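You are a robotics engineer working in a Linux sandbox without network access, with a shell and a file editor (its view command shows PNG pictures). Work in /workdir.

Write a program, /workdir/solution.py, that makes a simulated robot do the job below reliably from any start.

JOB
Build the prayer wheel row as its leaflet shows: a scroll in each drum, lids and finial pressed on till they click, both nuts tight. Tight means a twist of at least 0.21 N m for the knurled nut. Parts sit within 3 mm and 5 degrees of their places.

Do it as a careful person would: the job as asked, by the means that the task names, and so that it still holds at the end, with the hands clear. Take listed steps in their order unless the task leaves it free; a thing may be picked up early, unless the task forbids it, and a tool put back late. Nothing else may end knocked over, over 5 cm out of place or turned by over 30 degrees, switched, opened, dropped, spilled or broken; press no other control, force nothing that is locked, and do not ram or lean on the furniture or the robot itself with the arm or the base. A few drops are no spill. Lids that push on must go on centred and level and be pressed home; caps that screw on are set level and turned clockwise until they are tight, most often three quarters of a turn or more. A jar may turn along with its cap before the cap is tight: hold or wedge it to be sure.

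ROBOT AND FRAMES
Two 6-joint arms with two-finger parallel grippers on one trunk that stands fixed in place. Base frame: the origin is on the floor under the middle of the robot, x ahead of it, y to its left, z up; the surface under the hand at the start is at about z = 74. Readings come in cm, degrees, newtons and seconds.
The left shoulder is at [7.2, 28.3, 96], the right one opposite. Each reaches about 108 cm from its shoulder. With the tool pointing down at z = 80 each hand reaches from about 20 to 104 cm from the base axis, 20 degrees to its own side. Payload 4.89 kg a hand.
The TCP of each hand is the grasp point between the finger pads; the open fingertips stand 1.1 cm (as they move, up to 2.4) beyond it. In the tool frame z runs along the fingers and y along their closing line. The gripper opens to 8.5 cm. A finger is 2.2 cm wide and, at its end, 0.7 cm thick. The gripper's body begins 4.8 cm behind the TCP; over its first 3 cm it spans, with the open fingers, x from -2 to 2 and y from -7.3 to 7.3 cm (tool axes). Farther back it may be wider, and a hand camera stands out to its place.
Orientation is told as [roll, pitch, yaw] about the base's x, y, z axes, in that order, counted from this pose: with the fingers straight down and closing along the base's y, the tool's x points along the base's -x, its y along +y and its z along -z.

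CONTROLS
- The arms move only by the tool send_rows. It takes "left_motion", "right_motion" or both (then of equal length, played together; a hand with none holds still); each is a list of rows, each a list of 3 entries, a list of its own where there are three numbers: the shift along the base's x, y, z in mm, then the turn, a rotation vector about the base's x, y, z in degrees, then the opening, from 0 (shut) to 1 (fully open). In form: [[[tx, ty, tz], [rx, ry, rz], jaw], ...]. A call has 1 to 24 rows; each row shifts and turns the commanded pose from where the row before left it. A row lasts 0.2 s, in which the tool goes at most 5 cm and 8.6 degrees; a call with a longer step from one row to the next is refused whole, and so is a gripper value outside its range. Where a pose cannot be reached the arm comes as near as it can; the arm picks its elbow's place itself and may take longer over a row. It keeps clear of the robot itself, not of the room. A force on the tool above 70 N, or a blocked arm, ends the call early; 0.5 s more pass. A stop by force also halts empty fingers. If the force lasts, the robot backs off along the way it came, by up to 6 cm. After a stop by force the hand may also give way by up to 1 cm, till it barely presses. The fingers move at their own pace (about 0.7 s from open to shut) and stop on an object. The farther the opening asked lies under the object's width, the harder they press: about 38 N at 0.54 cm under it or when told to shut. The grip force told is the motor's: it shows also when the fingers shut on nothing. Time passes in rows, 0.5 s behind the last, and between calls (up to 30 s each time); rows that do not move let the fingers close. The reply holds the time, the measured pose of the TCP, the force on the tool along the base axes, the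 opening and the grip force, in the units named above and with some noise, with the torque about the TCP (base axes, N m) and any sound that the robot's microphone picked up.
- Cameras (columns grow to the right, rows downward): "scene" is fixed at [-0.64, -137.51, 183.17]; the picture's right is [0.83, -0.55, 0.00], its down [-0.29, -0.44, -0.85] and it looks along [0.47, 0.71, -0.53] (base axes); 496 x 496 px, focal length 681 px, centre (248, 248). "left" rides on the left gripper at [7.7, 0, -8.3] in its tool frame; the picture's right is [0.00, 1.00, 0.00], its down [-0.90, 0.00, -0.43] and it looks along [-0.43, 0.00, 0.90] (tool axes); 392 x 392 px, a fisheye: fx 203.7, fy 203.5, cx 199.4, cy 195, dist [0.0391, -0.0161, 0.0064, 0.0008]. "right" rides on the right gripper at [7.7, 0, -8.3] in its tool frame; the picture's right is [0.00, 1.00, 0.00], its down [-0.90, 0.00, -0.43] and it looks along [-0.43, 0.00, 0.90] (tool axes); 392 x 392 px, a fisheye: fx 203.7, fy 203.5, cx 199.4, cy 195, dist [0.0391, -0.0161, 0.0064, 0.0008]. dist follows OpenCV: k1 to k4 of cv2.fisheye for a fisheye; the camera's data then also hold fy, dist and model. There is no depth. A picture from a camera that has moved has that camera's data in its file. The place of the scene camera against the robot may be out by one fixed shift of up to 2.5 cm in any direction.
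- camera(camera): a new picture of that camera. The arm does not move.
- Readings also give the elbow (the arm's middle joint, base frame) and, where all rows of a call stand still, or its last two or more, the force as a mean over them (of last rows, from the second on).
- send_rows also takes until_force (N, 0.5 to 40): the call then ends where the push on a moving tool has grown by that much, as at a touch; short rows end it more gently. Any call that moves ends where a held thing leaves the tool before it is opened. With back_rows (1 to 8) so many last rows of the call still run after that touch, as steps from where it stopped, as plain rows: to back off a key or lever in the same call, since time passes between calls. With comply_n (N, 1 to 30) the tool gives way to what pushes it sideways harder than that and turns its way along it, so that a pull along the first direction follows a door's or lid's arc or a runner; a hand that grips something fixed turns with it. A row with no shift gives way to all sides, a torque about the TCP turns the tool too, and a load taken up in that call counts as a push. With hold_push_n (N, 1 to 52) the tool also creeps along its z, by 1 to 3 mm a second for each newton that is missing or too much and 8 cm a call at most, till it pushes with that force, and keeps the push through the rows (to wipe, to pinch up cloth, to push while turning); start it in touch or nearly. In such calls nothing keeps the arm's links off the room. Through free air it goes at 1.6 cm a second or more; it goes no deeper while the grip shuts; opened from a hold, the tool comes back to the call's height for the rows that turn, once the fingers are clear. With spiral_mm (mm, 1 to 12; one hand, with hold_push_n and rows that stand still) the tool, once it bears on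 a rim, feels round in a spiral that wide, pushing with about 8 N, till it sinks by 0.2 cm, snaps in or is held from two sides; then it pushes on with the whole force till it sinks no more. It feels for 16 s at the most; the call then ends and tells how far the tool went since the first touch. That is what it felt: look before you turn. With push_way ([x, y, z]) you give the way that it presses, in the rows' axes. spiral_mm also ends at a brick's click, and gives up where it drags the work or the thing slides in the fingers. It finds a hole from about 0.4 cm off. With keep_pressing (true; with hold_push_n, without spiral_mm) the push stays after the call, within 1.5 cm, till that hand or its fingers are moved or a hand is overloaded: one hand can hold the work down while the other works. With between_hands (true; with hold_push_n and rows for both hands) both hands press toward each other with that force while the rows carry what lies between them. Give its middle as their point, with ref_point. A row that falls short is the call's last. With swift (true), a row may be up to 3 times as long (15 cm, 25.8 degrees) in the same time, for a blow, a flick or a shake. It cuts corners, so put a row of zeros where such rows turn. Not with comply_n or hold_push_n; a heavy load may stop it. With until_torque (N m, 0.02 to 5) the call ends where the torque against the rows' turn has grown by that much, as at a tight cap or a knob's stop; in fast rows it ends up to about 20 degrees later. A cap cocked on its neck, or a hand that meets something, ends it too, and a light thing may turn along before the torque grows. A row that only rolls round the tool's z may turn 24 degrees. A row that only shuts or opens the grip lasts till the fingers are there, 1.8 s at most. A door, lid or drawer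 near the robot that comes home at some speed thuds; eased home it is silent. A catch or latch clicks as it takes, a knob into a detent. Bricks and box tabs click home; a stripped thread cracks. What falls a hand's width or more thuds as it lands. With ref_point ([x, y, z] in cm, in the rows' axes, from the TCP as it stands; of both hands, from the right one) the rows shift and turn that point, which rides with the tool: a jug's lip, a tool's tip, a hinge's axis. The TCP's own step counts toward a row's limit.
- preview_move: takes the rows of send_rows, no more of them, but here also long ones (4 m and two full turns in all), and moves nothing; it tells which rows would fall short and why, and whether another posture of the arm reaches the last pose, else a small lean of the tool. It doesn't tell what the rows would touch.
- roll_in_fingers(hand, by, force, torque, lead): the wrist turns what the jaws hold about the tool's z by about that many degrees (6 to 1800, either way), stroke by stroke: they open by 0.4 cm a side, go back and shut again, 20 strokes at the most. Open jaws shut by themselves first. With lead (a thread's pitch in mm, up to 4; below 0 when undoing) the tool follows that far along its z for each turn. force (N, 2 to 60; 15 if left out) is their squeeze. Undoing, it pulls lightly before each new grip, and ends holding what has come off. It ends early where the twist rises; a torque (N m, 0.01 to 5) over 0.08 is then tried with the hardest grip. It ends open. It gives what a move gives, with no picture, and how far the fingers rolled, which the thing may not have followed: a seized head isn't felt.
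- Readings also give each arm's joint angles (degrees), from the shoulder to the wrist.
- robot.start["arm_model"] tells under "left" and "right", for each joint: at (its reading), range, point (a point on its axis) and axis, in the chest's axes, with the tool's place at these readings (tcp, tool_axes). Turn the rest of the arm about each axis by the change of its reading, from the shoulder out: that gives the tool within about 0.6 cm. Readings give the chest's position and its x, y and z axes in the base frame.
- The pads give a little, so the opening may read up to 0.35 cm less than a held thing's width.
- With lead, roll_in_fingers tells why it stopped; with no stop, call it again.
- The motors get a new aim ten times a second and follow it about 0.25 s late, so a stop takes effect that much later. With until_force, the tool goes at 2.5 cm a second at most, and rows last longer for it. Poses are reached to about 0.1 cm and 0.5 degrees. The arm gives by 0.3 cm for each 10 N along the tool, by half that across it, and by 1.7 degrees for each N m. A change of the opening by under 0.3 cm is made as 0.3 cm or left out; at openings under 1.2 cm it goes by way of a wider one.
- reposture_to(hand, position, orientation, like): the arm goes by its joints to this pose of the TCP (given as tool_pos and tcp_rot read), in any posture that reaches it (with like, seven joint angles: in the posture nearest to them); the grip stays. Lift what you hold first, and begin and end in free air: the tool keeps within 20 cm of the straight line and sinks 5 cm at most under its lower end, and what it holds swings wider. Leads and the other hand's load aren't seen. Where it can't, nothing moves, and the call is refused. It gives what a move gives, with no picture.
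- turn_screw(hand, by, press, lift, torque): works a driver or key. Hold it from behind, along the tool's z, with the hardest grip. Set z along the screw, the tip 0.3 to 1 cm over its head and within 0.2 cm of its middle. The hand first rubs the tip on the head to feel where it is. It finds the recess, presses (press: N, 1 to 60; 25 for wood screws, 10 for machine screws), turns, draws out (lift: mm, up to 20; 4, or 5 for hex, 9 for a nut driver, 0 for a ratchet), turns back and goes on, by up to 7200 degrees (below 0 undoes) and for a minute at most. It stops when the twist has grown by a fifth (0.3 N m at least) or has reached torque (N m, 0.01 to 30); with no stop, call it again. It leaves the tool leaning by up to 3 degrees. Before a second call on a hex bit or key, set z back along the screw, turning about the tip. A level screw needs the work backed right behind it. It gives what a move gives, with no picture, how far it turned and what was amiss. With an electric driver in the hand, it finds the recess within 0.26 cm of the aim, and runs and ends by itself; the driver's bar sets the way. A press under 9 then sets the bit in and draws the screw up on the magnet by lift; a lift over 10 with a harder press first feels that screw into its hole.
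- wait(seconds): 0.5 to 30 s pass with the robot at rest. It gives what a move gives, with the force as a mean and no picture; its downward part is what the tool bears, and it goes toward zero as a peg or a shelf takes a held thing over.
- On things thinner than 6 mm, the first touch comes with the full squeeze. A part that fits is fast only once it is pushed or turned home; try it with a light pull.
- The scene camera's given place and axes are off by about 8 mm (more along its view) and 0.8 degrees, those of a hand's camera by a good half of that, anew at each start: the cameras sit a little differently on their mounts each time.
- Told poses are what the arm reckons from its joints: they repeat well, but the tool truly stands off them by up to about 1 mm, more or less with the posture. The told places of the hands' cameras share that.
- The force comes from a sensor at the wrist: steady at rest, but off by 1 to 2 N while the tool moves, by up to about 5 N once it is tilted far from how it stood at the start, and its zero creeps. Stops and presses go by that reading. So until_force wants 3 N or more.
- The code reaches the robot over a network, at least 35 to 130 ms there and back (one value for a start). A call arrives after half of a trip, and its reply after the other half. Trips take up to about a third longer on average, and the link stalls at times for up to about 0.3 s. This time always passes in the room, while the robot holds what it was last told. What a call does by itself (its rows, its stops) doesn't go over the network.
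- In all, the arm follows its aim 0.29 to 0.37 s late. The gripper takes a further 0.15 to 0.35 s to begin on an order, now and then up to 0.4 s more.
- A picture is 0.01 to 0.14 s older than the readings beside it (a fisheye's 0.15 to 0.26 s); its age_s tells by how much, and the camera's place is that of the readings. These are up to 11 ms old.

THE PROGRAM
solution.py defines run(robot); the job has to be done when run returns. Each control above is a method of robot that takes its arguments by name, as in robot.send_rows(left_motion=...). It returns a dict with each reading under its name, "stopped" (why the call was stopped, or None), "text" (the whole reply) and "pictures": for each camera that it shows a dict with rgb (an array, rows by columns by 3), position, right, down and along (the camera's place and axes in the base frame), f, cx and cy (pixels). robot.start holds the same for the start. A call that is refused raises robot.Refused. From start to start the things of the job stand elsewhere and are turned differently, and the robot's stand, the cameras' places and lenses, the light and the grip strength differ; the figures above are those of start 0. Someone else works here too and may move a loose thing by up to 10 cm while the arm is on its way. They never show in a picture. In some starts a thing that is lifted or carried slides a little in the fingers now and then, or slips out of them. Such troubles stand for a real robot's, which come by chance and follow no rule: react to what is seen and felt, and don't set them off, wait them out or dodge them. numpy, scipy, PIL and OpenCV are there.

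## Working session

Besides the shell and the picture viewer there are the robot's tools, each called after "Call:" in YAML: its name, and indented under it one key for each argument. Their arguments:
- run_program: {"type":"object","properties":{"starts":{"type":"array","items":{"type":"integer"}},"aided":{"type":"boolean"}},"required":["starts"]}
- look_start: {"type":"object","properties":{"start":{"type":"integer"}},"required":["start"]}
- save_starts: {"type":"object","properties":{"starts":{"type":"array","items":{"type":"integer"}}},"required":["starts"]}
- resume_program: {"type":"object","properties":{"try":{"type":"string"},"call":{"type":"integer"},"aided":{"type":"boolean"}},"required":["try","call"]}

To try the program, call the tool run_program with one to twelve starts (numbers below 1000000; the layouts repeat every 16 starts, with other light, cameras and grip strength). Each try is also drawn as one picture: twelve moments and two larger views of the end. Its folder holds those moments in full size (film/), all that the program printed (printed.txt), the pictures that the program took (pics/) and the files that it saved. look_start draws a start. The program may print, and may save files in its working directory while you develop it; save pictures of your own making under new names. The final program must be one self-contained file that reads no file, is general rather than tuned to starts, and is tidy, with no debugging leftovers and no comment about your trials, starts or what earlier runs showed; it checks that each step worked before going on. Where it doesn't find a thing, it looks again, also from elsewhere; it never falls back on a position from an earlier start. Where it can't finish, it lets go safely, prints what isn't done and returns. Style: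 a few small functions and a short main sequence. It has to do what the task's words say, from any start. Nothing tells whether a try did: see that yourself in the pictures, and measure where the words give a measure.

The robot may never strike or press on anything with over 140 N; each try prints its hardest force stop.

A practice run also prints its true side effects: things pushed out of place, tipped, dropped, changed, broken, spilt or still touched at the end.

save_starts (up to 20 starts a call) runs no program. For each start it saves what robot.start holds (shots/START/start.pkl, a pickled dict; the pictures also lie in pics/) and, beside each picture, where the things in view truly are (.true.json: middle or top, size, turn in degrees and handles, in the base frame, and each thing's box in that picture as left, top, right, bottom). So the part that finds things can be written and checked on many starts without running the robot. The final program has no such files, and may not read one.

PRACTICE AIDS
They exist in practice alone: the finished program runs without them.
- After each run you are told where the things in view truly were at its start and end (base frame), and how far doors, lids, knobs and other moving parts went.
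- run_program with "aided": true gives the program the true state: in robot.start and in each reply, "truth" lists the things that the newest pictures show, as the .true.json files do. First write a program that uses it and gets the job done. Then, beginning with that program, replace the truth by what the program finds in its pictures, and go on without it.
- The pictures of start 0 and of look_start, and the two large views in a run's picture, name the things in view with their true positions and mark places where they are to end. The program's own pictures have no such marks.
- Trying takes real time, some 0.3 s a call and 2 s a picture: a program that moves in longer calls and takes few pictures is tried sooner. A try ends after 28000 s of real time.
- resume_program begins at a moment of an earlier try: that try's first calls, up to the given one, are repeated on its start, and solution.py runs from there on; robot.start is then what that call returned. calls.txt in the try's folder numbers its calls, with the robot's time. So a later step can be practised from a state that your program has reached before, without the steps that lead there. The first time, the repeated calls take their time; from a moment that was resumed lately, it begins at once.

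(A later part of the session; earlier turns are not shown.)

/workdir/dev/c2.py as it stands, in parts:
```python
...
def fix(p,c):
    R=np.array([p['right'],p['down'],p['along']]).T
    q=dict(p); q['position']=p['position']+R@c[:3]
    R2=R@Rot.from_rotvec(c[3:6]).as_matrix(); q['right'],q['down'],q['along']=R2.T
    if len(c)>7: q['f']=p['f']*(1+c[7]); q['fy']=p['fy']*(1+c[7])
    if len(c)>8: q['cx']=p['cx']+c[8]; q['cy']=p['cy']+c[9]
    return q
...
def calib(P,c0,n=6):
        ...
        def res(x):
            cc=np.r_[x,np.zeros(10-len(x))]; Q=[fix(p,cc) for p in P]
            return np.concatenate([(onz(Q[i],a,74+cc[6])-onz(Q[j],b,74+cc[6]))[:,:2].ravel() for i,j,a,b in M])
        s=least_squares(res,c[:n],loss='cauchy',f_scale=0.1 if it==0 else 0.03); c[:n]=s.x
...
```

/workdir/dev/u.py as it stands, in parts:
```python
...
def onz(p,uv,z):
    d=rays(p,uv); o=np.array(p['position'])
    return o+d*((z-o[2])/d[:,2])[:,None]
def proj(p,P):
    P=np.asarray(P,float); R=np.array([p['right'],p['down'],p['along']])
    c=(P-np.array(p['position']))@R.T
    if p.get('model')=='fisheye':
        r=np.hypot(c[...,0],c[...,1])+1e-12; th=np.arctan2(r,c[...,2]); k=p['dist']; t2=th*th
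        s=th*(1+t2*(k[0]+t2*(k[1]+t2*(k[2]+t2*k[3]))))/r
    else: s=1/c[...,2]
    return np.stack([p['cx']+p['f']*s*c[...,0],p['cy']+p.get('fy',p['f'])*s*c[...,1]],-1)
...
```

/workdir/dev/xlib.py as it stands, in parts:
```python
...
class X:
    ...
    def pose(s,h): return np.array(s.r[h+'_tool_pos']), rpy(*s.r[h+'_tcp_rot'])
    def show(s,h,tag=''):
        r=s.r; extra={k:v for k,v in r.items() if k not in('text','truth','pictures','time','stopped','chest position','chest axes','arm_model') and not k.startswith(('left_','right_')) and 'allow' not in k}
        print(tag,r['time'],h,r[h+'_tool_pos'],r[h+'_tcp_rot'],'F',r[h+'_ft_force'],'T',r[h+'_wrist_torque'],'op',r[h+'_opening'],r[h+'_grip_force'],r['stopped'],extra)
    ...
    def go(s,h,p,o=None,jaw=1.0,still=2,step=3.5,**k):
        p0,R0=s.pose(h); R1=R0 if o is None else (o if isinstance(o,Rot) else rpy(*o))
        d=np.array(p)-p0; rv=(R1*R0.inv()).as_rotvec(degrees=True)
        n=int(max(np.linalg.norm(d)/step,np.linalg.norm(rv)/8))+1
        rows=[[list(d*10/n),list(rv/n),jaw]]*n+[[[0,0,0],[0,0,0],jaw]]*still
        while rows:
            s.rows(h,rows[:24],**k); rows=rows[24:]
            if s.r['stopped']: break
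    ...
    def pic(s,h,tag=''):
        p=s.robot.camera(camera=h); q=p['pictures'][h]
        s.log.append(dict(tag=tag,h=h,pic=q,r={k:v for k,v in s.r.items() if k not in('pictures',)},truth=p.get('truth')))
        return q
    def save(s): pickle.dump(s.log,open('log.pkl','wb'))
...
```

```bash
cd /workdir/dev; python3 - <<'E'
s=open('c2.py').read()
s=s.replace("return np.concatenate([(onz(Q[i],a,74+cc[6])-onz(Q[j],b,74+cc[6]))[:,:2].ravel() for i,j,a,b in M])","return np.concatenate([(onz(Q[i],a,74+cc[6])-onz(Q[j],b,74+cc[6]))[:,:2].ravel() for i,j,a,b in M]+[0.02*cc/np.array([.6,.6,.8,.01,.01,.01,1,.01,2,2])])")
open('c2.py','w').write(s)
E
python3 c2.py
```

```text
[0, 1, 2, 3, 4] 6 442 [1.862 0.247 0.873] [ 0.17 -4.76  9.72] [0. 0. 0. 0.] [0.014 0.023]
[0, 1, 2, 3, 4] 7 433 [1.764 0.511 0.467] [ 0.17 -4.5   9.17] [0.706 0.    0.    0.   ] [0.015 0.021]
[0, 1, 2, 3, 4] 10 434 [ 1.666  0.524 -0.204] [-0.3  -4.09  8.04] [ 0.797  0.02  -0.186  1.461] [0.014 0.018]
[5, 6, 7] 6 196 [ 1.015 -0.951  6.209] [ 0.2  -2.53  4.92] [0. 0. 0. 0.] [0.006 0.024]
[5, 6, 7] 7 5 [0. 0. 0.] [0. 0. 0.] [-0.  0.  0.  0.] [0. 0.]
[5, 6, 7] 10 5 [0. 0. 0.] [0. 0. 0.] [0. 0. 0. 0.] [0. 0.]
[0, 2, 4, 6] 6 306 [1.971 0.295 1.079] [ 0.24 -5.21 10.81] [0. 0. 0. 0.] [0.01  0.024]
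[0, 2, 4, 6] 7 299 [ 1.825  1.648 -1.867] [ 0.24 -4.67  9.61] [3.247 0.    0.    0.   ] [0.008 0.019]
[0, 2, 4, 6] 10 301 [ 1.87   1.451 -1.4  ] [ 0.3  -4.98 10.05] [ 2.765e+00 -1.000e-03 -4.320e-01 -2.100e-01] [0.008 0.018]
[5, 6, 7, 2] 6 393 [0.785 0.076 1.077] [ 0.21 -1.11  2.17] [0. 0. 0. 0.] [0.009 0.027]
[5, 6, 7, 2] 7 398 [ 0.836 -0.099  1.461] [ 0.21 -1.28  2.52] [-0.421  0.     0.     0.   ] [0.009 0.026]
[5, 6, 7, 2] 10 390 [ 0.637 -0.333  1.929] [ 0.14 -1.13  1.4 ] [-9.570e-01  1.000e-03 -1.574e+00  3.650e-01] [0.009 0.024]
[0, 1, 2, 3, 4, 5, 6, 7, 8, 9, 10, 11] 6 3122 [0.456 0.034 1.098] [ 0.19  0.01 -0.2 ] [0. 0. 0. 0.] [0.014 0.024]
[0, 1, 2, 3, 4, 5, 6, 7, 8, 9, 10, 11] 7 3130 [0.457 0.028 1.095] [ 0.19  0.01 -0.2 ] [-0.014  0.     0.     0.   ] [0.014 0.024]
[0, 1, 2, 3, 4, 5, 6, 7, 8, 9, 10, 11] 10 3114 [0.437 0.041 1.049] [ 0.15 -0.23 -0.21] [-0.002  0.002 -0.968  0.18 ] [0.014 0.023]
[5, 7, 8, 9] 6 311 [0.451 0.041 1.117] [ 0.21  0.03 -0.2 ] [0. 0. 0. 0.] [0.008 0.023]
[5, 7, 8, 9] 7 311 [0.45  0.047 1.129] [ 0.21  0.03 -0.19] [0.016 0.    0.    0.   ] [0.009 0.023]
[5, 7, 8, 9] 10 311 [0.42  0.063 1.077] [ 0.16 -0.24 -0.19] [ 0.029  0.002 -1.132  0.264] [0.007 0.023]
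[5, 7, 10, 11] 6 309 [0.478 0.058 1.109] [ 0.23 -0.01 -0.2 ] [0. 0. 0. 0.] [0.008 0.02 ]
[5, 7, 10, 11] 7 312 [0.478 0.054 1.103] [ 0.23 -0.01 -0.2 ] [-0.015  0.     0.     0.   ] [0.008 0.021]
[5, 7, 10, 11] 10 313 [0.462 0.039 1.12 ] [ 0.3  -0.17 -0.21] [-0.032 -0.001 -0.674 -0.337] [0.007 0.02 ]
0.6662518978118896
```

```bash
cd /workdir; cat > dev/e2.py <<'E'
def run(robot):
    x=X(robot); h='right'
    x.go('left',[45,50,110],[0,0,0])
    for p,o in (([72,-45,96],[0,0,100]),([72,-45,96],[0,0,-100]),([72,-45,92],[0,25,0]),([72,-45,92],[0,-25,0]),([72,-45,92],[25,0,0])):
        x.go(h,p,o); x.pic(h,'cal')
    def look(tag,P,views):
        x.go(h,[P[0],P[1],95],[0,0,0])
        for d,o in views:
            x.go(h,np.array(P)+d,o); x.show(h,tag); x.pic(h,tag)
        p,_=x.pose(h); x.go(h,[p[0],p[1],95])
    look('nut',[74.85,-18.1,74],[([0,0,6],[0,0,0]),([6,0,6],[0,0,0]),([2,0,6.5],[0,-25,0]),([1,0,6.5],[0,-35,0])])
    look('collar',[66.9,-17,74],[([0,0,4],[0,0,0]),([5,0,5],[0,0,0]),([2,0,6],[0,-25,0]),([1,0,6.5],[0,-35,0])])
    look('post',[59.6,-30.5,74],[([0,0,12],[0,0,0]),([0,0,12],[0,-35,0]),([-5,0,8],[0,-35,0])])
    look('roof',[87.6,-30,74],[([0,0,8],[0,0,0]),([6,0,12],[0,0,0]),([0,0,8],[0,-30,0]),([0,0,12],[0,0,80]),([0,0,18],[0,0,0])])
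    x.go(h,[92,-30,90],[0,-15,0])
    for p,o in (([98,-30,82],[0,-25,0]),([96,-30,92],[0,-20,0]),([98,-36,83],[0,-25,0])): x.go(h,p,o); x.pic(h,'beam')
    x.go(h,[85,-20,96],[0,0,0])
    for p,o in (([85,-12.6,92],[0,0,0]),([85,-5,92],[0,0,0]),([85,-12.6,92],[0,-35,0]),([83,0,92],[0,-30,0]),([85,-10,92],[0,0,0]),([85,-10,92],[0,0,-80]),([85,-10,92],[0,0,60]),([80,-5,105],[0,0,0])): x.go(h,p,o); x.show(h); x.pic(h,'base')
    x.go(h,[45,-50,110],[0,0,0]); h='left'
    look('finial',[75.8,18.5,74],[([0,0,6],[0,0,0]),([6,0,6],[0,0,0]),([0,0,6],[0,0,-60])])
    look('lid',[68.9,1,74],[([0,0,6],[0,0,0]),([5,0,6],[0,0,0]),([2,0,6.5],[0,-25,0]),([1,0,6.5],[0,-35,0])])
    look('drum',[63.1,21,74],[([0,0,9],[0,0,0]),([7,0,10],[0,0,0]),([1,0,9],[0,-35,0]),([-5,0,7],[0,-35,0])])
    x.go(h,[80,15,96],[0,0,0])
    for p,o in (([85,17,92],[0,0,0]),([85,10,92],[0,0,0]),([85,17,92],[0,-35,0]),([85,14,92],[0,0,70])): x.go(h,p,o); x.show(h); x.pic(h,'base')
    x.save()
E
cat dev/xlib.py dev/e2.py > solution.py
```

```text
(no output)
```

Call:
run_program:
  starts: [3]

```text
start 3: the program ran to its end; ended at 150 s after 113 calls; force stops 0; side effects: none; picture: runs/005_start3/film.png
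truly, at the start (base frame, cm): bearing collar middle [67.2, -7.8, 74.6], turned 152.0 degrees; copper drum middle [63.1, 21.0, 76.6], turned -73.0 degrees; prayer scroll middle [93.5, 7.1, 75.9], turned -44.0 degrees; bearing collar middle [66.9, -17.0, 74.6], turned 152.0 degrees; copper drum middle [92.2, 17.0, 76.6], turned -155.0 degrees; prayer scroll middle [93.3, 27.5, 75.9], turned 14.0 degrees; bearing collar middle [65.6, -25.4, 74.6], turned 13.0 degrees; copper drum middle [91.9, 44.2, 76.6], turned 95.0 degrees; prayer scroll middle [65.1, 34.5, 75.9], turned 147.0 degrees; turned post middle [59.6, -30.5, 78.5], turned -151.0 degrees; turned post middle [65.4, -30.3, 78.5], turned -175.0 degrees; top beam middle [100.3, -30.7, 75.1], turned -87.0 degrees; ridged roof middle [87.6, -30.0, 76.2], turned -86.0 degrees; drum lid middle [80.9, 37.4, 75.4], turned -176.0 degrees; drum lid middle [68.9, 1.0, 75.4], turned -135.0 degrees; drum lid middle [78.1, 22.3, 75.4], turned 72.0 degrees
truly, at the end (base frame, cm): bearing collar middle [67.2, -7.8, 74.6], turned 152.0 degrees; copper drum middle [63.1, 21.0, 76.6], turned -73.0 degrees; prayer scroll middle [93.5, 7.1, 75.9], turned -44.0 degrees; bearing collar middle [66.9, -17.0, 74.6], turned 152.0 degrees; copper drum middle [92.2, 17.0, 76.6], turned -155.0 degrees; prayer scroll middle [93.3, 27.5, 75.9], turned 14.0 degrees; bearing collar middle [65.6, -25.4, 74.6], turned 13.0 degrees; copper drum middle [91.9, 44.2, 76.6], turned 95.0 degrees; prayer scroll middle [65.1, 34.5, 75.9], turned 147.0 degrees; turned post middle [59.6, -30.5, 78.5], turned -151.0 degrees; turned post middle [65.4, -30.3, 78.5], turned -175.0 degrees; top beam middle [100.3, -30.7, 75.1], turned -87.0 degrees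; ridged roof middle [87.6, -30.0, 76.2], turned -86.0 degrees; drum lid middle [80.9, 37.4, 75.4], turned -176.0 degrees; drum lid middle [68.9, 1.0, 75.4], turned -135.0 degrees; drum lid middle [78.1, 22.3, 75.4], turned 72.0 degrees

 81.4 right [85.03, -4.94, 92.01] [-0.1, -0.1, 0.1] F [-0.2, -0.6, -0.2] T [0.08, -0.04, 0.0] op 8.51 0.1 None {}
 83.5 right [84.95, -12.62, 91.99] [0.1, -34.9, -0.2] F [0.4, -0.2, 0.9] T [-0.02, 0.11, 0.03] op 8.51 0.1 None {}
 85.5 right [82.99, -0.02, 91.99] [0.1, -30.3, -0.2] F [0.3, -0.5, 0.5] T [0.03, 0.07, 0.05] op 8.51 0.0 None {}
 87.4 right [84.99, -10.04, 91.99] [0.1, 0.3, 0.0] F [0.1, -0.4, 0.7] T [0.05, 0.02, 0.0] op 8.51 0.2 None {}
 90.8 right [84.98, -10.03, 91.98] [-0.2, 0.1, -79.6] F [0.4, -0.5, 0.4] T [0.07, 0.05, 0.0] op 8.51 0.0 None {}
 95.5 right [84.97, -10.0, 92.04] [0.2, -0.2, 60.0] F [0.2, -0.1, 0.4] T [0.01, 0.01, 0.0] op 8.51 0.0 None {}
 98.3 right [80.01, -5.06, 104.97] [-0.2, -0.1, 0.0] F [0.4, -0.9, 0.4] T [0.14, 0.04, 0.0] op 8.51 0.1 None {}
finial 108.8 left [75.77, 18.51, 80.05] [0.0, 0.0, 0.0] F [1.1, 0.4, 0.5] T [-0.05, 0.16, 0.01] op 8.51 0.0 None {}
finial 110.3 left [81.78, 18.54, 80.04] [-0.1, 0.1, 0.1] F [-0.2, 0.8, 0.5] T [-0.09, -0.04, -0.01] op 8.51 0.0 None {}
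finial 113.1 left [75.79, 18.5, 79.95] [0.2, -0.5, -59.8] F [1.3, -0.1, 0.6] T [0.02, 0.19, 0.0] op 8.51 0.0 None {}
lid 120.0 left [68.93, 1.02, 80.06] [-0.2, -0.1, 0.1] F [1.1, 0.0, 0.7] T [0.01, 0.15, 0.0] op 8.51 0.1 None {}
lid 121.5 left [73.83, 1.01, 79.94] [0.1, 0.3, 0.2] F [0.1, 0.1, 0.6] T [-0.01, 0.02, -0.01] op 8.51 0.2 None {}
lid 123.5 left [70.93, 0.97, 80.54] [0.2, -25.2, -0.2] F [-0.5, 0.4, 0.3] T [-0.01, -0.03, -0.05] op 8.51 0.0 None {}
lid 125.0 left [69.86, 1.03, 80.5] [0.2, -34.9, -0.2] F [-0.4, -0.9, 1.5] T [0.14, 0.1, 0.05] op 8.51 0.1 None {}
drum 131.5 left [63.18, 21.03, 83.0] [0.0, -0.1, 0.0] F [0.7, 0.0, 0.2] T [0.01, 0.1, 0.0] op 8.51 0.0 None {}
drum 133.1 left [70.08, 20.92, 84.01] [0.0, -0.1, 0.0] F [-0.1, 0.1, 0.7] T [-0.01, -0.01, 0.0] op 8.51 0.0 None {}
drum 135.2 left [64.1, 21.04, 83.02] [-0.2, -34.7, 0.1] F [0.1, 0.3, 1.1] T [0.0, 0.12, -0.06] op 8.51 0.1 None {}
drum 136.8 left [58.15, 21.0, 80.98] [0.3, -34.9, -0.2] F [-0.6, 0.0, 1.1] T [0.05, 0.04, -0.02] op 8.51 0.2 None {}
 142.9 left [85.02, 17.0, 91.97] [0.1, 0.2, -0.3] F [0.3, 0.0, 0.7] T [0.02, 0.04, 0.0] op 8.51 0.1 None {}
 144.6 left [84.94, 10.01, 92.05] [0.0, -0.3, 0.2] F [1.1, 0.8, 1.2] T [-0.11, 0.15, 0.0] op 8.51 0.0 None {}
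 146.8 left [85.0, 17.0, 91.99] [0.0, -34.8, 0.2] F [-0.5, -1.3, 1.5] T [0.19, 0.1, 0.08] op 8.51 0.0 None {}
 149.9 left [85.04, 14.02, 91.91] [-0.2, -0.1, 69.7] F [-0.1, 1.1, 0.8] T [-0.15, -0.01, 0.0] op 8.51 0.0 None {}
```

```bash
cd /workdir/dev; cat > g1.py <<'E'
from c2 import *
import c2
L2=pickle.load(open('../runs/005_start3/log.pkl','rb'))
import os
if not os.path.exists('cal3.pkl'):
    C={'right':calib([l['pic'] for l in L2 if l['tag']=='cal'],[72,-45],7),'left':calib([l['pic'] for l in L],[65,34.5],7)}
    pickle.dump(C,open('cal3.pkl','wb'))
C=pickle.load(open('cal3.pkl','rb'))
def views(tag,LL=L2): return [fix(l['pic'],C[l['h']][:7]) for l in LL if l['tag']==tag]
def virt(p,P,half,n=380):
    d=np.array(P)-p['position']; d/=np.linalg.norm(d)
    r=np.cross(d,[0,0,1.]); r/=np.linalg.norm(r); dn=np.cross(d,r)
    a=np.linspace(-half,half,n); G=np.array(P)+a[None,:,None]*r+a[:,None,None]*dn
    m=proj(p,G).astype(np.float32); return cv2.remap(p['rgb'],m[...,0],m[...,1],cv2.INTER_CUBIC),G
if __name__=='__main__':
    ims=[]
    for tag,P,half in (('nut',[74.85,-18.1,75.2],2.5),('collar',[66.9,-17,74.6],2.5),('lid',[68.9,1,75.2],3.5)):
        ims+=[virt(p,P,half)[0] for p in views(tag)]
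    ims+=[virt(p,[75.8,18.5,74.7],3)[0] for p in views('finial')]+[virt(views('post')[2],[59.6,-30.5,78.5],5.5)[0]]
    Image.fromarray(np.vstack([np.hstack(ims[i:i+4]) for i in range(0,16,4)])).save('/tmp/a.png')
E
python3 g1.py
```

```text
698 [0.001 0.232 0.572] [-0.17  0.23  0.11] [-0.123  0.     0.     0.   ] [0.017 0.028]
3130 [0.457 0.028 1.095] [ 0.19  0.01 -0.2 ] [-0.014  0.     0.     0.   ] [0.014 0.024]
```

View /tmp/a.png

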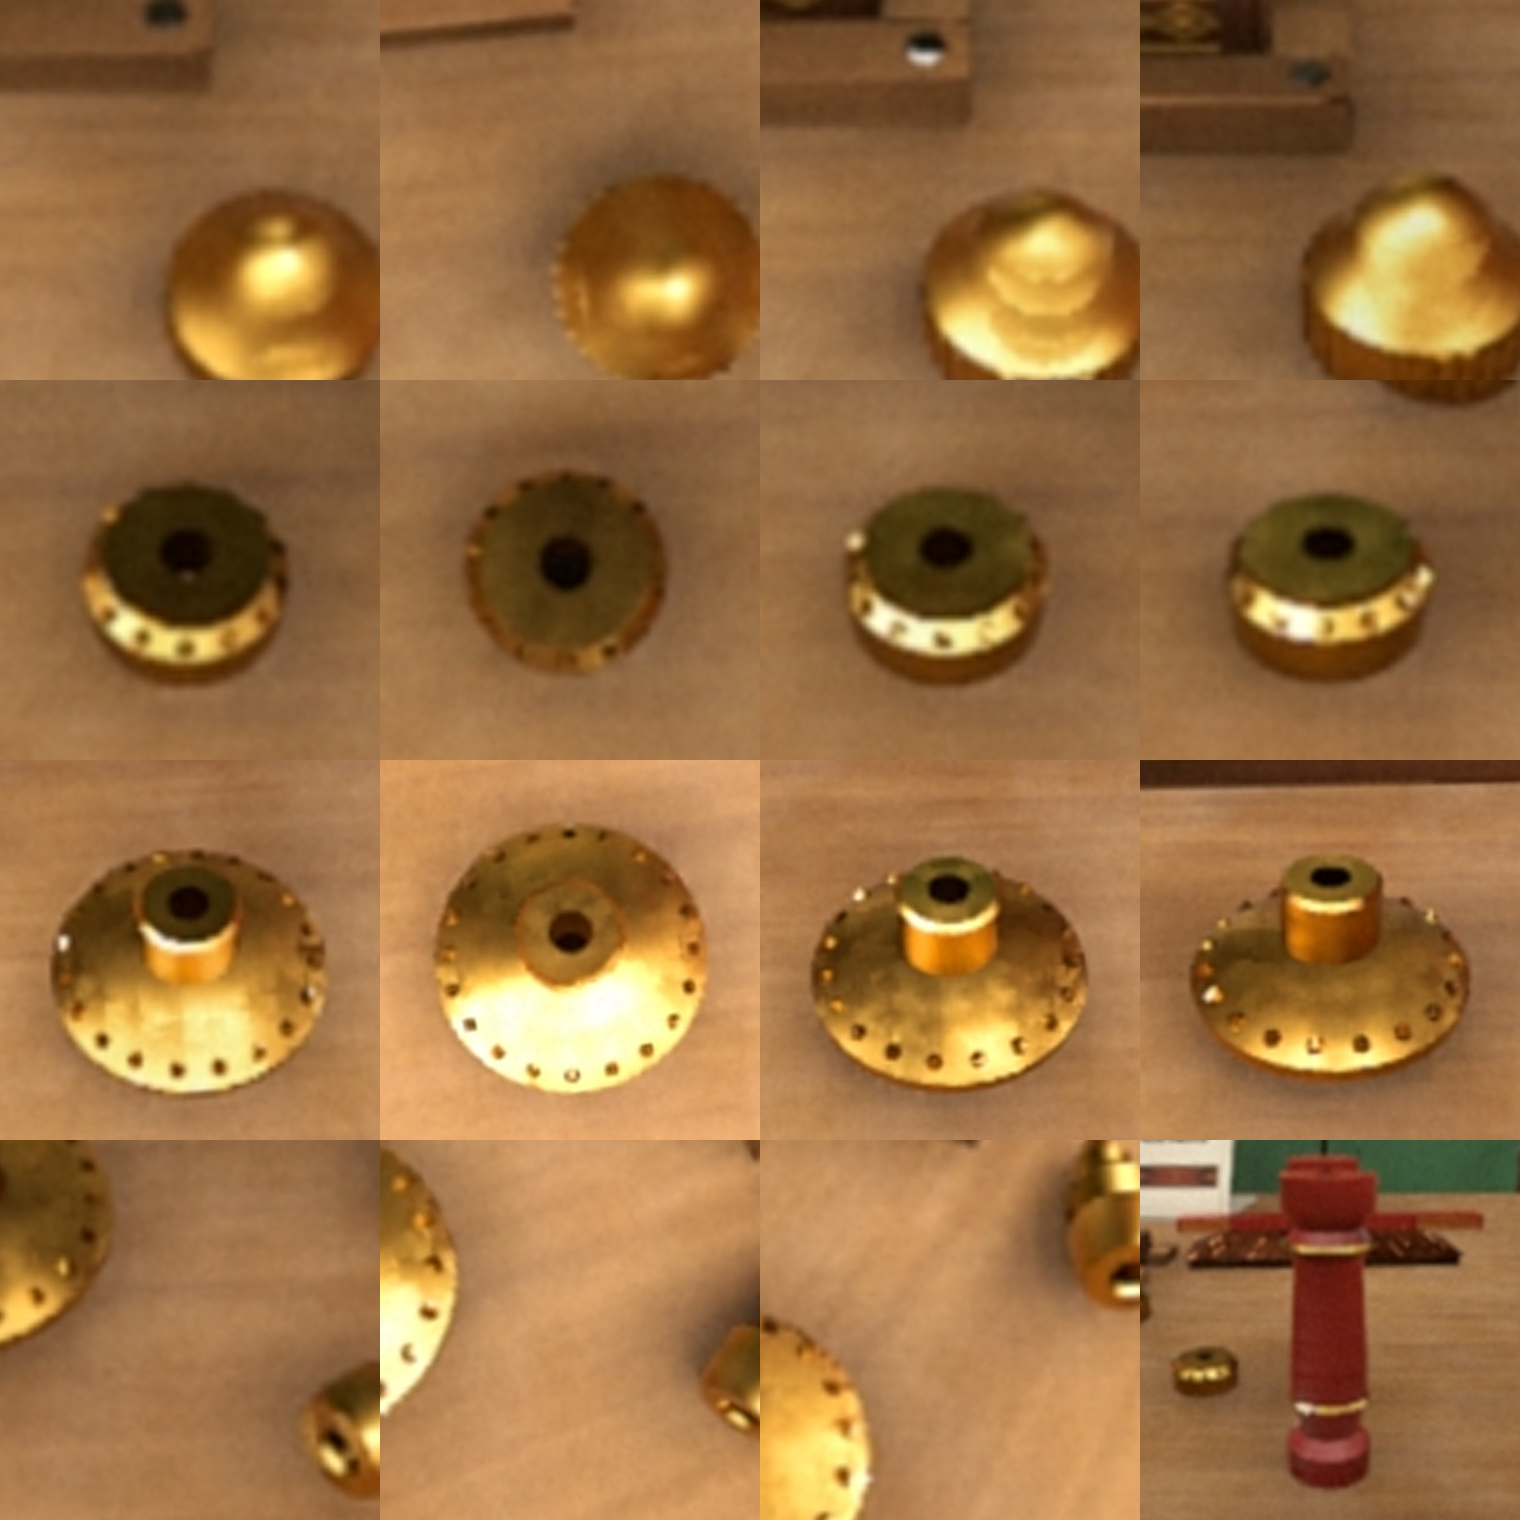

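```bash
cd /workdir/dev; cat > g2.py <<'E'
from g1 import *
def plane(p,O,a,b,ha,hb,res):
    A=np.arange(-ha,ha,res);B=np.arange(-hb,hb,res)
    G=np.array(O)+A[None,:,None]*np.array(a)+B[:,None,None]*np.array(b)
    m=proj(p,G).astype(np.float32); im=cv2.remap(p['rgb'],m[...,0],m[...,1],cv2.INTER_CUBIC)
    for k in range(-int(ha),int(ha)+1):
        for j in range(-int(hb),int(hb)+1):
            cv2.circle(im,(int(round((k+ha)/res)),int(round((j+hb)/res))),2 if k==0 or j==0 else 1,(0,255,255),-1)
    return im
if __name__=='__main__':
    ims=[virt(p,[74.9,15.2,74.7],3)[0] for p in views('finial')]+[virt(views('drum')[3],[63.1,21,76.6],4)[0]]
    ims+=[virt(p,[63.1,21,76.6],4.5)[0] for p in views('drum')[:3]]+[virt(views('post')[0],[59.6,-30.5,81],4)[0]]
    ims+=[virt(p,[87.6,-30,78],3)[0] for p in views('roof')[:4]]
    ims+=[virt(p,[100.3,-32.5,75.5],5)[0] for p in views('beam')[:3]]+[virt(views('roof')[3],[87.6,-30,76],8)[0]]
    Image.fromarray(np.vstack([np.hstack(ims[i:i+4]) for i in range(0,16,4)])).save('/tmp/a.png')
    V=views('base')
    ims=[cv2.resize(p['rgb'][::-1,::-1],None,fx=1.3,fy=1.3,interpolation=cv2.INTER_CUBIC) for p in V]
    Image.fromarray(np.vstack([np.hstack([ims[j] for j in r]) for r in ((0,1,2),(3,5,7),(8,10,11))])).save('/tmp/b.png')
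E
python3 g2.py
```

```text
(no output)
```

View /tmp/a.png

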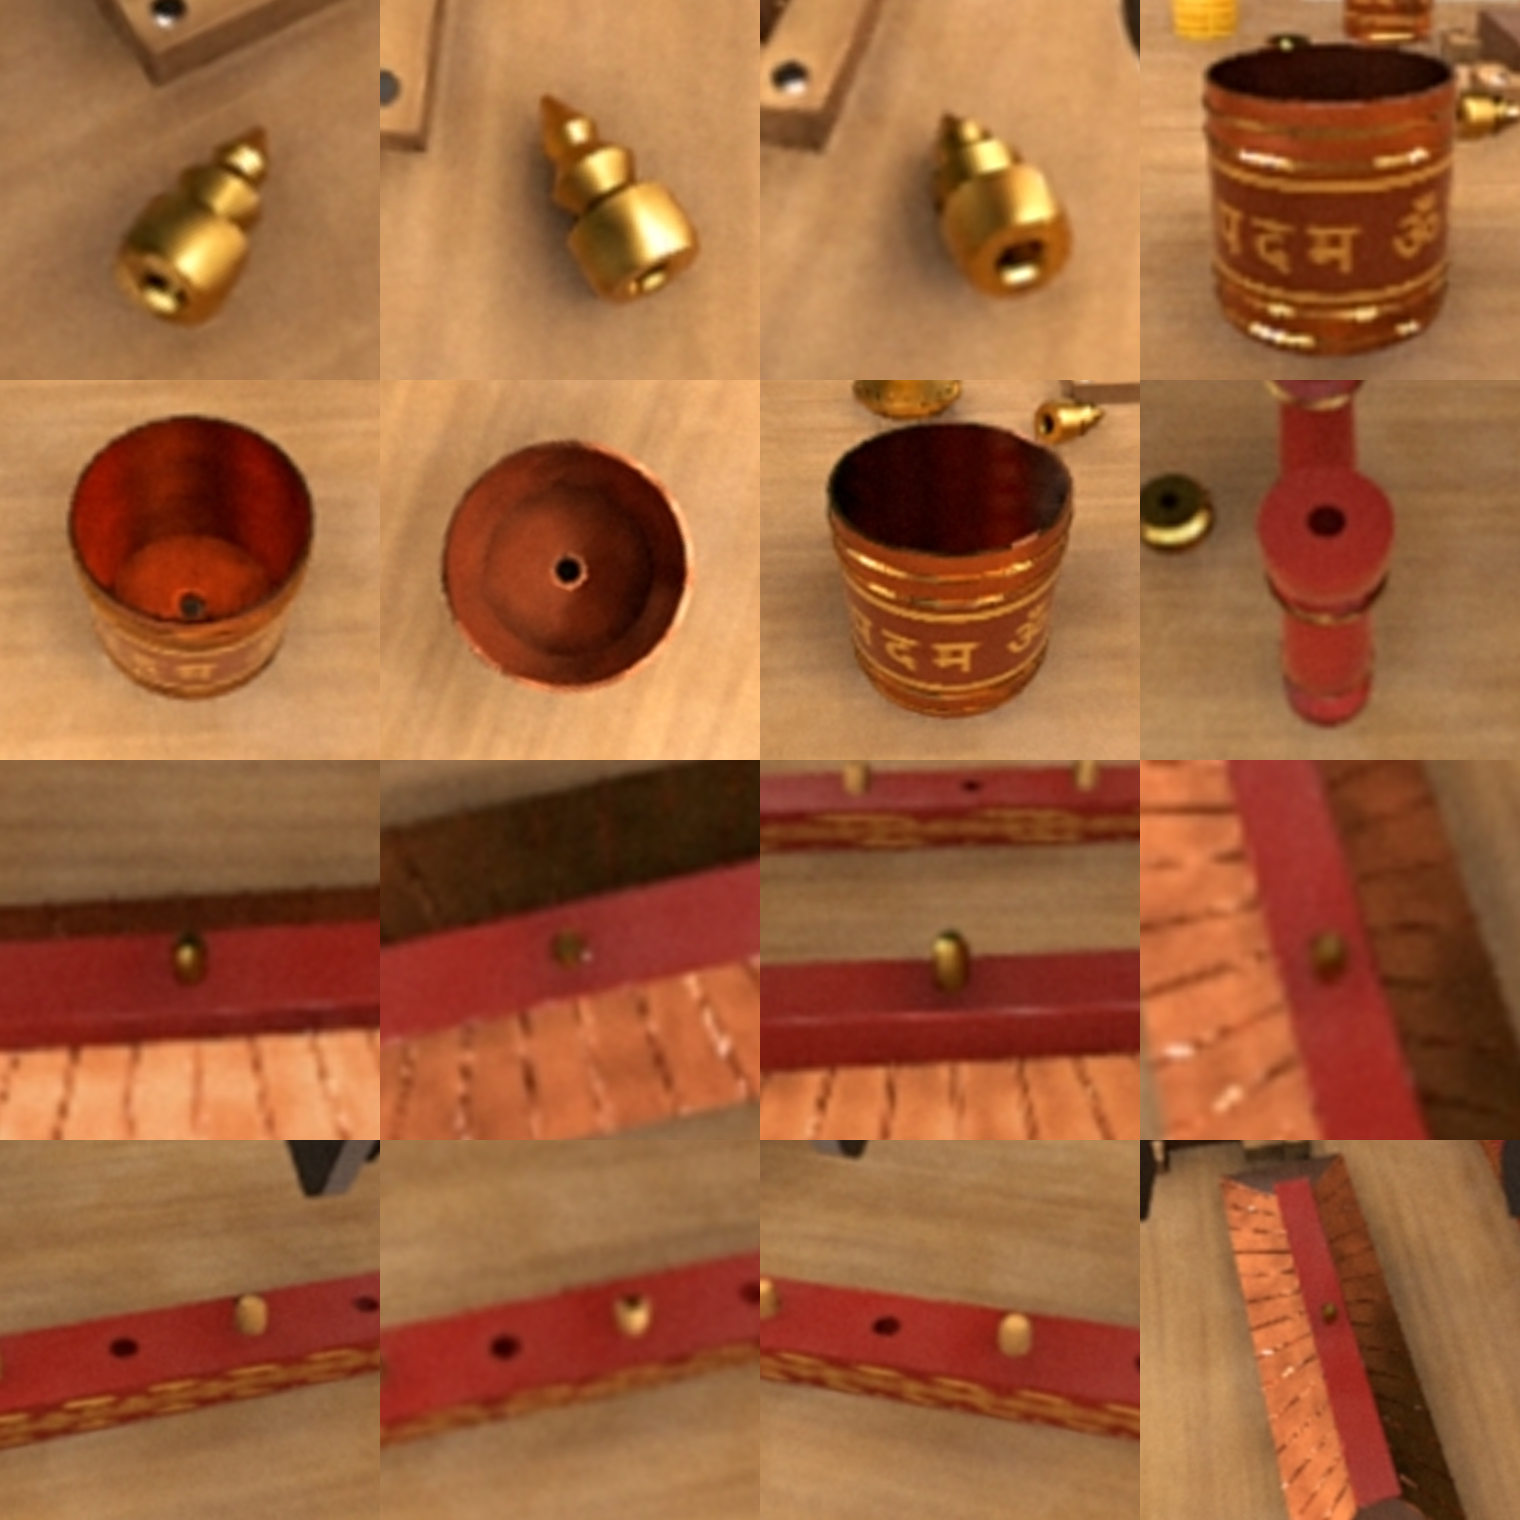

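View /tmp/b.png

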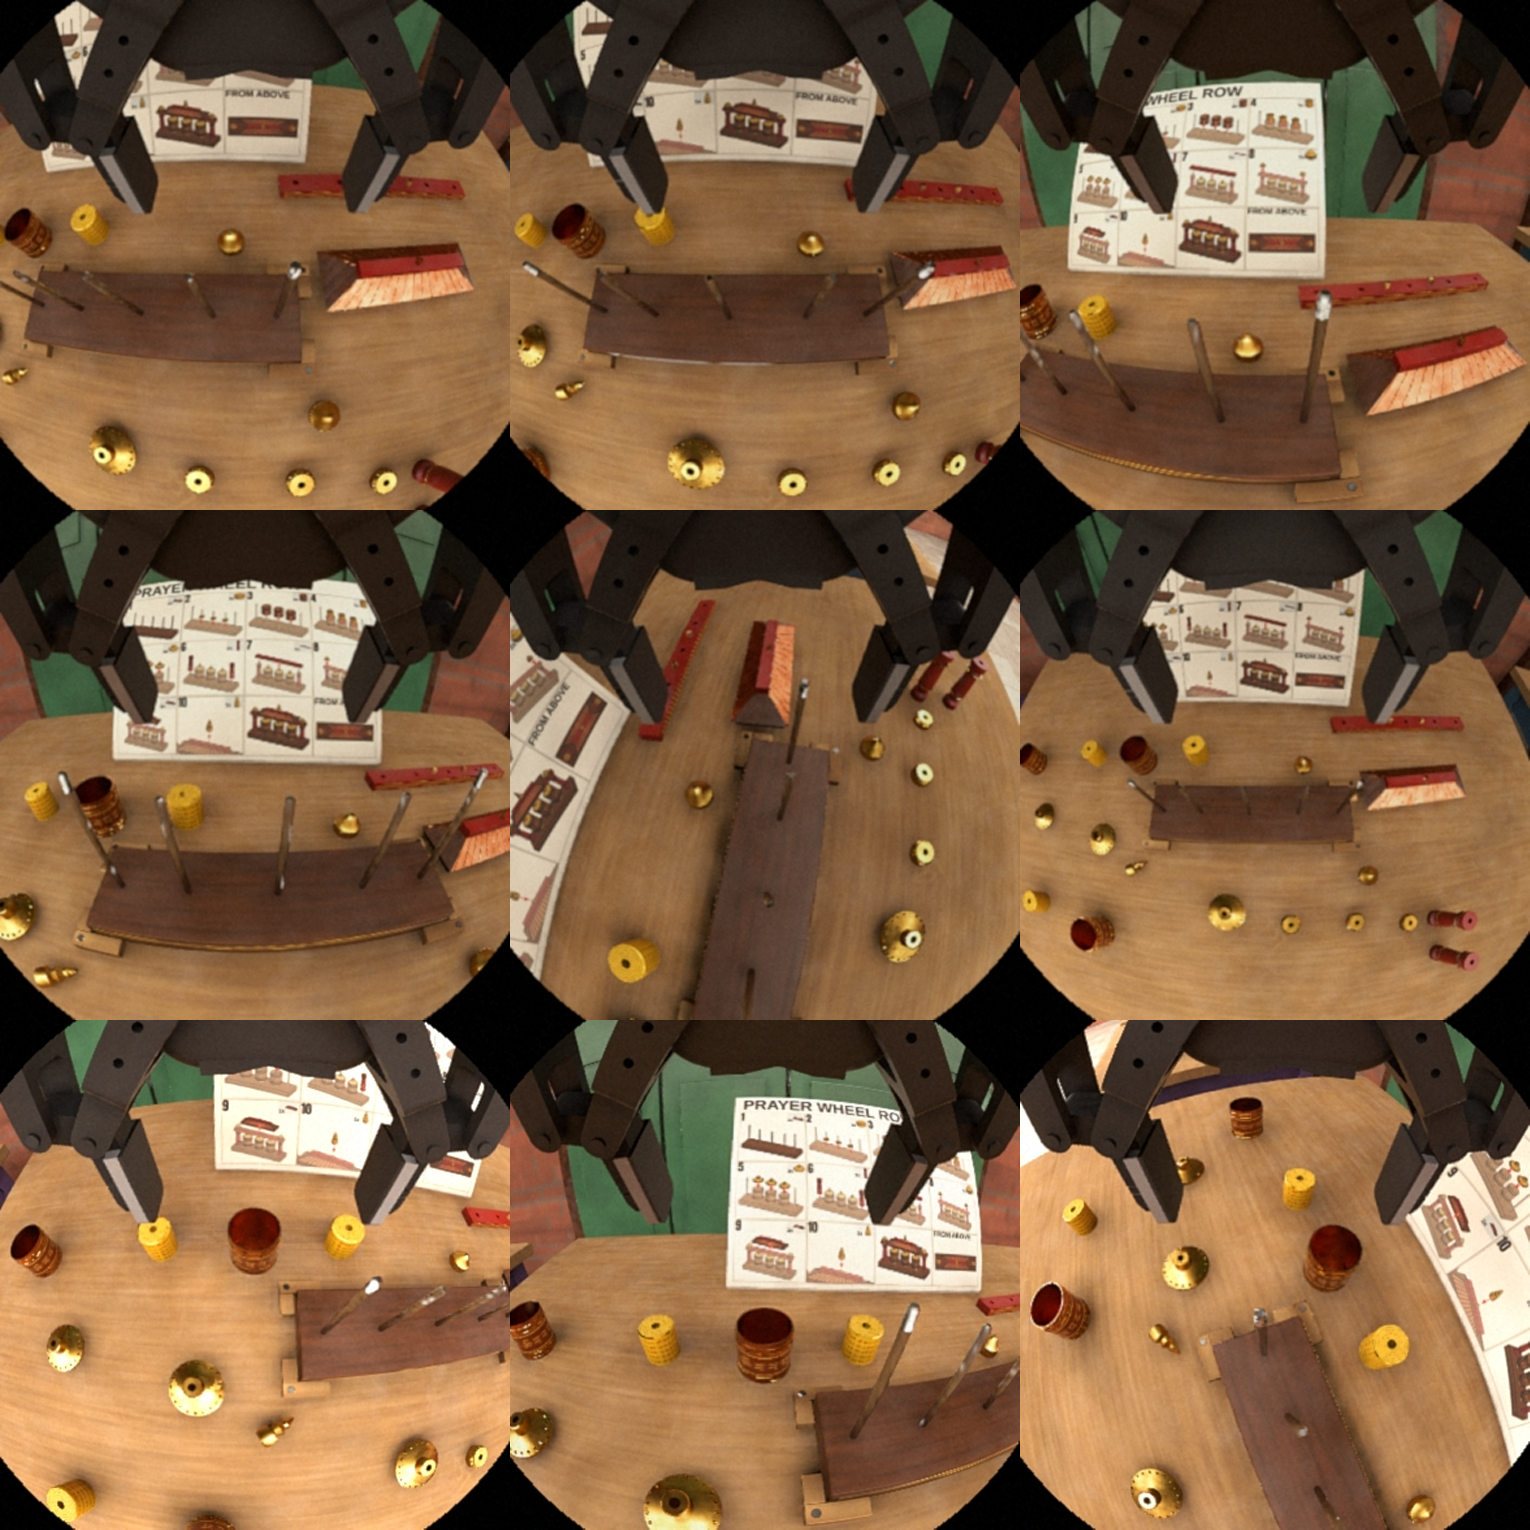

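```bash
cd /workdir/dev; cat > vis.py <<'E'
import numpy as np, cv2
from scipy.spatial.transform import Rotation as Rot
from scipy.optimize import least_squares
TABLE=74.0
UP=np.array([0,0,1.])
def unit(v):
    return v/(np.linalg.norm(v,axis=-1,keepdims=True)+1e-12)
def spin(axis,deg): return Rot.from_rotvec(np.asarray(axis,float)*deg,degrees=True).as_matrix()
class View:
    def __init__(s,picture,fix=np.zeros(6)):
        s.picture=picture; s.rgb=picture['rgb']
        axes=np.array([picture[k] for k in ('right','down','along')]).T
        s.eye=np.asarray(picture['position'])+axes@fix[:3]
        s.axes=axes@Rot.from_rotvec(fix[3:6]).as_matrix()
        s.f=np.array([picture['f'],picture['fy']]); s.c=np.array([picture['cx'],picture['cy']])
    def bend(s,a): return np.polyval([*s.picture['dist'][::-1],1],a*a)
    def pixel(s,P):
        q=(P-s.eye)@s.axes; r=np.hypot(q[...,0],q[...,1])+1e-9; a=np.arctan2(r,q[...,2])
        return s.c+s.f*q[...,:2]*(a*s.bend(np.minimum(a,1.4))/r)[...,None]
    def ground(s,uv,z=TABLE):
        q=(uv-s.c)/s.f; r=np.linalg.norm(q,axis=-1,keepdims=True)+1e-9; a=r
        for _ in range(5): a=r/s.bend(a)
        d=np.concatenate([q/r*np.sin(a),np.cos(a)],-1)@s.axes.T
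        return s.eye+d*(z-s.eye[2])/np.minimum(d[...,2:],-1e-3)
    def sample(s,img,uv):
        uv=uv.astype(np.float32); return cv2.remap(img,uv[...,0],uv[...,1],cv2.INTER_CUBIC)
def lathe_edges(profile,eye,hole=0):
    """visible edges (point,tangent) of solid of revolution about z, seen from eye"""
    prof=np.array(profile,float); a=np.linspace(0,2*np.pi,48,endpoint=False)
    ring=np.stack([np.cos(a),np.sin(a),0*a],1); P=[];T=[]
    for r,h in list(prof)+([(hole,prof[-1,1])] if hole else []):
        if r>0.2: P.append(ring*r+UP*h); T.append(np.cross(UP,ring))
    for (r0,h0),(r1,h1) in zip(prof,prof[1:]):
        if h1-h0<0.25: continue
        c=(r0+(r1-r0)/(h1-h0)*(eye[2]-h0))/(np.hypot(*eye[:2])+1e-6)
        if abs(c)>=1: continue
        for b in np.arctan2(eye[1],eye[0])+np.array([1,-1])*np.arccos(c):
            e=np.array([np.cos(b),np.sin(b),0]); p,t=line_edges([(e*r0+UP*h0,e*r1+UP*h1)],0.2); P.append(p);T.append(t)
    P=np.vstack(P);T=np.vstack(T)
    ray=P[:,None]+unit(eye-P)[:,None]*np.arange(0.2,prof[-1,1]+3,0.2)[:,None]
    hidden=(np.hypot(ray[...,0],ray[...,1])<np.interp(ray[...,2],prof[:,1],prof[:,0],0,0)-0.02).any(1)
    return P,T,~hidden
def line_edges(lines,step=0.4,n=None):
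    P=[];T=[]
    for a,b in np.array(lines,float):
        m=n or max(2,int(np.linalg.norm(b-a)/step)); t=(np.arange(m)[:,None]+0.5)/m
        P.append(a+t*(b-a)); T.append(np.tile(unit(b-a),(m,1)))
    return np.vstack(P),np.vstack(T)
def strength(view,uv,nrm,offs):
    if not hasattr(view,'lab'):
        lab=cv2.cvtColor(view.rgb.astype(np.float32)/255,cv2.COLOR_RGB2Lab); view.lab=cv2.GaussianBlur(lab,(0,0),0.7)
    g=uv[:,None]+nrm[:,None]*offs[:,None]
    return np.linalg.norm(view.sample(view.lab,g+0.5*nrm[:,None])-view.sample(view.lab,g-0.5*nrm[:,None]),axis=-1)
def fitdims(views,model,x0,prior,its=(3,2,1.5,1.2,1.2,1.2),verbose=True):
    """model(x,view)->P,T,vis (constant count)"""
    x=np.array(x0,float); x0=x.copy()
    for reach in its:
        A=[];b=[];W=[]
        for v in views:
            P,T,vis=model(x,v); uv=v.pixel(P); t=unit(v.pixel(P+0.02*T)-uv); n=t[:,::-1]*[1,-1]
            vis=vis&(np.abs(uv-196).max(1)<190)&((uv[:,1]<228)|((np.abs(uv[:,0]-199)<65)&(uv[:,1]<335)))
            if not vis.any(): continue
            J=[]
            for k in range(len(x)):
                P2=model(x+1e-4*np.eye(len(x))[k],v)[0]
                if len(P2)!=len(P): P2=model(x-1e-4*np.eye(len(x))[k],v)[0]; J.append(-((v.pixel(P2)-uv)*n).sum(1)/1e-4)
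                else: J.append(((v.pixel(P2)-uv)*n).sum(1)/1e-4)
            J=np.array(J).T; offs=np.linspace(-reach,reach,25); S=strength(v,uv,n,offs)
            k=S.argmax(1); ok=vis&(k>0)&(k<24); w=S.max(1); w=w/(w+4)
            A.append(J[ok]);b.append(offs[k][ok]);W.append(w[ok])
        A=np.vstack(A);b=np.concatenate(b);W=np.concatenate(W); d=np.zeros(len(x))
        for _ in range(6):
            w=W/(1+((A@d-b)/0.5)**2); Pm=np.diag(0.3/np.array(prior)**2)
            d=np.linalg.solve(A.T@(A*w[:,None])+Pm,A.T@(w*b)+Pm@(x0-x))
        x+=d
    if verbose: print(x.round(3),'n',len(b),'med',np.median(np.abs(A@d-b)).round(2))
    return x
def overlay(v,P,C,half,n=380,col=(0,255,255)):
    d=unit(np.array(C)-v.eye); r=unit(np.cross(d,UP)); dn=np.cross(d,r)
    a=np.linspace(-half,half,n); G=np.array(C)+a[None,:,None]*r+a[:,None,None]*dn
    im=v.sample(v.rgb,v.pixel(G)).copy(); q=P-v.eye; q=q*(np.linalg.norm(np.array(C)-v.eye)/(q@d))[:,None]
    for u,w in zip(q@r,q@dn): cv2.circle(im,(int(round((u+half)/2/half*(n-1))),int(round((w+half)/2/half*(n-1)))),1,col,-1)
    return im
E
cat > g3.py <<'E'
from vis import *
import pickle
from PIL import Image
L2=pickle.load(open('../runs/005_start3/log.pkl','rb')); L1=pickle.load(open('../runs/004_start3/log.pkl','rb')); C=pickle.load(open('cal3.pkl','rb'))
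def views(tag,LL=L2): return [View(l['pic'],C[l['h']]) for l in LL if l['tag']==tag]
def lm(f,hole):
    def m(x,v):
        O=np.array([x[0],x[1],TABLE+x[2]]); P,T,vis=lathe_edges(f(x[3:]),v.eye-O,hole(x[3:])); return P+O,T,vis
    return m
ims=[]
def go(tag,xy,f,hole,d0,half,zc,V=None):
    V=V or views(tag); m=lm(f,hole); print(tag,end=' ')
    x=fitdims(V,m,[*xy,0,*d0],[1,1,0.02]+[0.1]*len(d0))
    for v in (V+V)[:4]:
        P,T,vis=m(x,v); ims.append(overlay(v,P[vis],[*x[:2],TABLE+zc],half))
if __name__=='__main__':
  go('nut',[73.6,-19.2],lambda d:[(d[0],0),(d[0],d[1]),(d[2],d[3]),(d[4],d[5]),(0.05,d[6])],lambda d:0,[1.45,0.9,0.8,1.6,0.55,2.3,2.7],2.5,1.2)
  go('collar',[66.9,-17],lambda d:[(d[0],0),(d[0],d[1]),(d[2],d[3])],lambda d:d[4],[1.35,.7,1.05,1.2,.33],2.2,.6)
  go('lid',[68.9,1],lambda d:[(d[0],d[1]),(d[0],d[2]),(d[3],d[4]),(d[3],d[5]),(d[6],d[7])],lambda d:d[8],[2.55,.4,.6,.85,1.65,2.65,.75,2.8,.33],3.3,1.2)
  go('drum',[63.1,21],lambda d:[(d[0],0),(d[1],d[2]),(d[1],d[3])],lambda d:0,[2.3,2.5,.2,5.2],4.3,2.6)
  go('scroll',[65.14,34.47],lambda d:[(d[0],0),(d[0],d[1])],lambda d:d[2],[1.8,3.8,.4],3,2,views('cal',L1))
  Image.fromarray(np.vstack([np.hstack(ims[i:i+4]) for i in range(0,16,4)])).save('/tmp/a.png')
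E
python3 g3.py
```

```text
nut [ 7.3518e+01 -1.9192e+01  2.1000e-02  1.4040e+00  1.0480e+00  7.2000e-01
  1.4500e+00  4.2000e-01  2.2480e+00  2.6400e+00] n 455 med 0.38
collar [ 6.6886e+01 -1.6957e+01 -6.4000e-02  1.3480e+00  6.8000e-01  1.1060e+00
  1.1200e+00  3.2900e-01] n 617 med 0.27
lid [6.8903e+01 1.0070e+00 1.8000e-02 2.5910e+00 8.2600e-01 8.3000e-01
 8.7700e-01 1.5320e+00 2.6030e+00 7.7900e-01 2.7510e+00 3.2900e-01] n 930 med 0.28
drum [ 6.3129e+01  2.0986e+01 -7.0000e-03  2.3170e+00  2.4770e+00  1.1200e-01
  5.1390e+00] n 311 med 0.28
scroll [ 6.5129e+01  3.4476e+01 -1.1000e-02  1.7820e+00  3.7610e+00  3.9900e-01] n 1714 med 0.3
```

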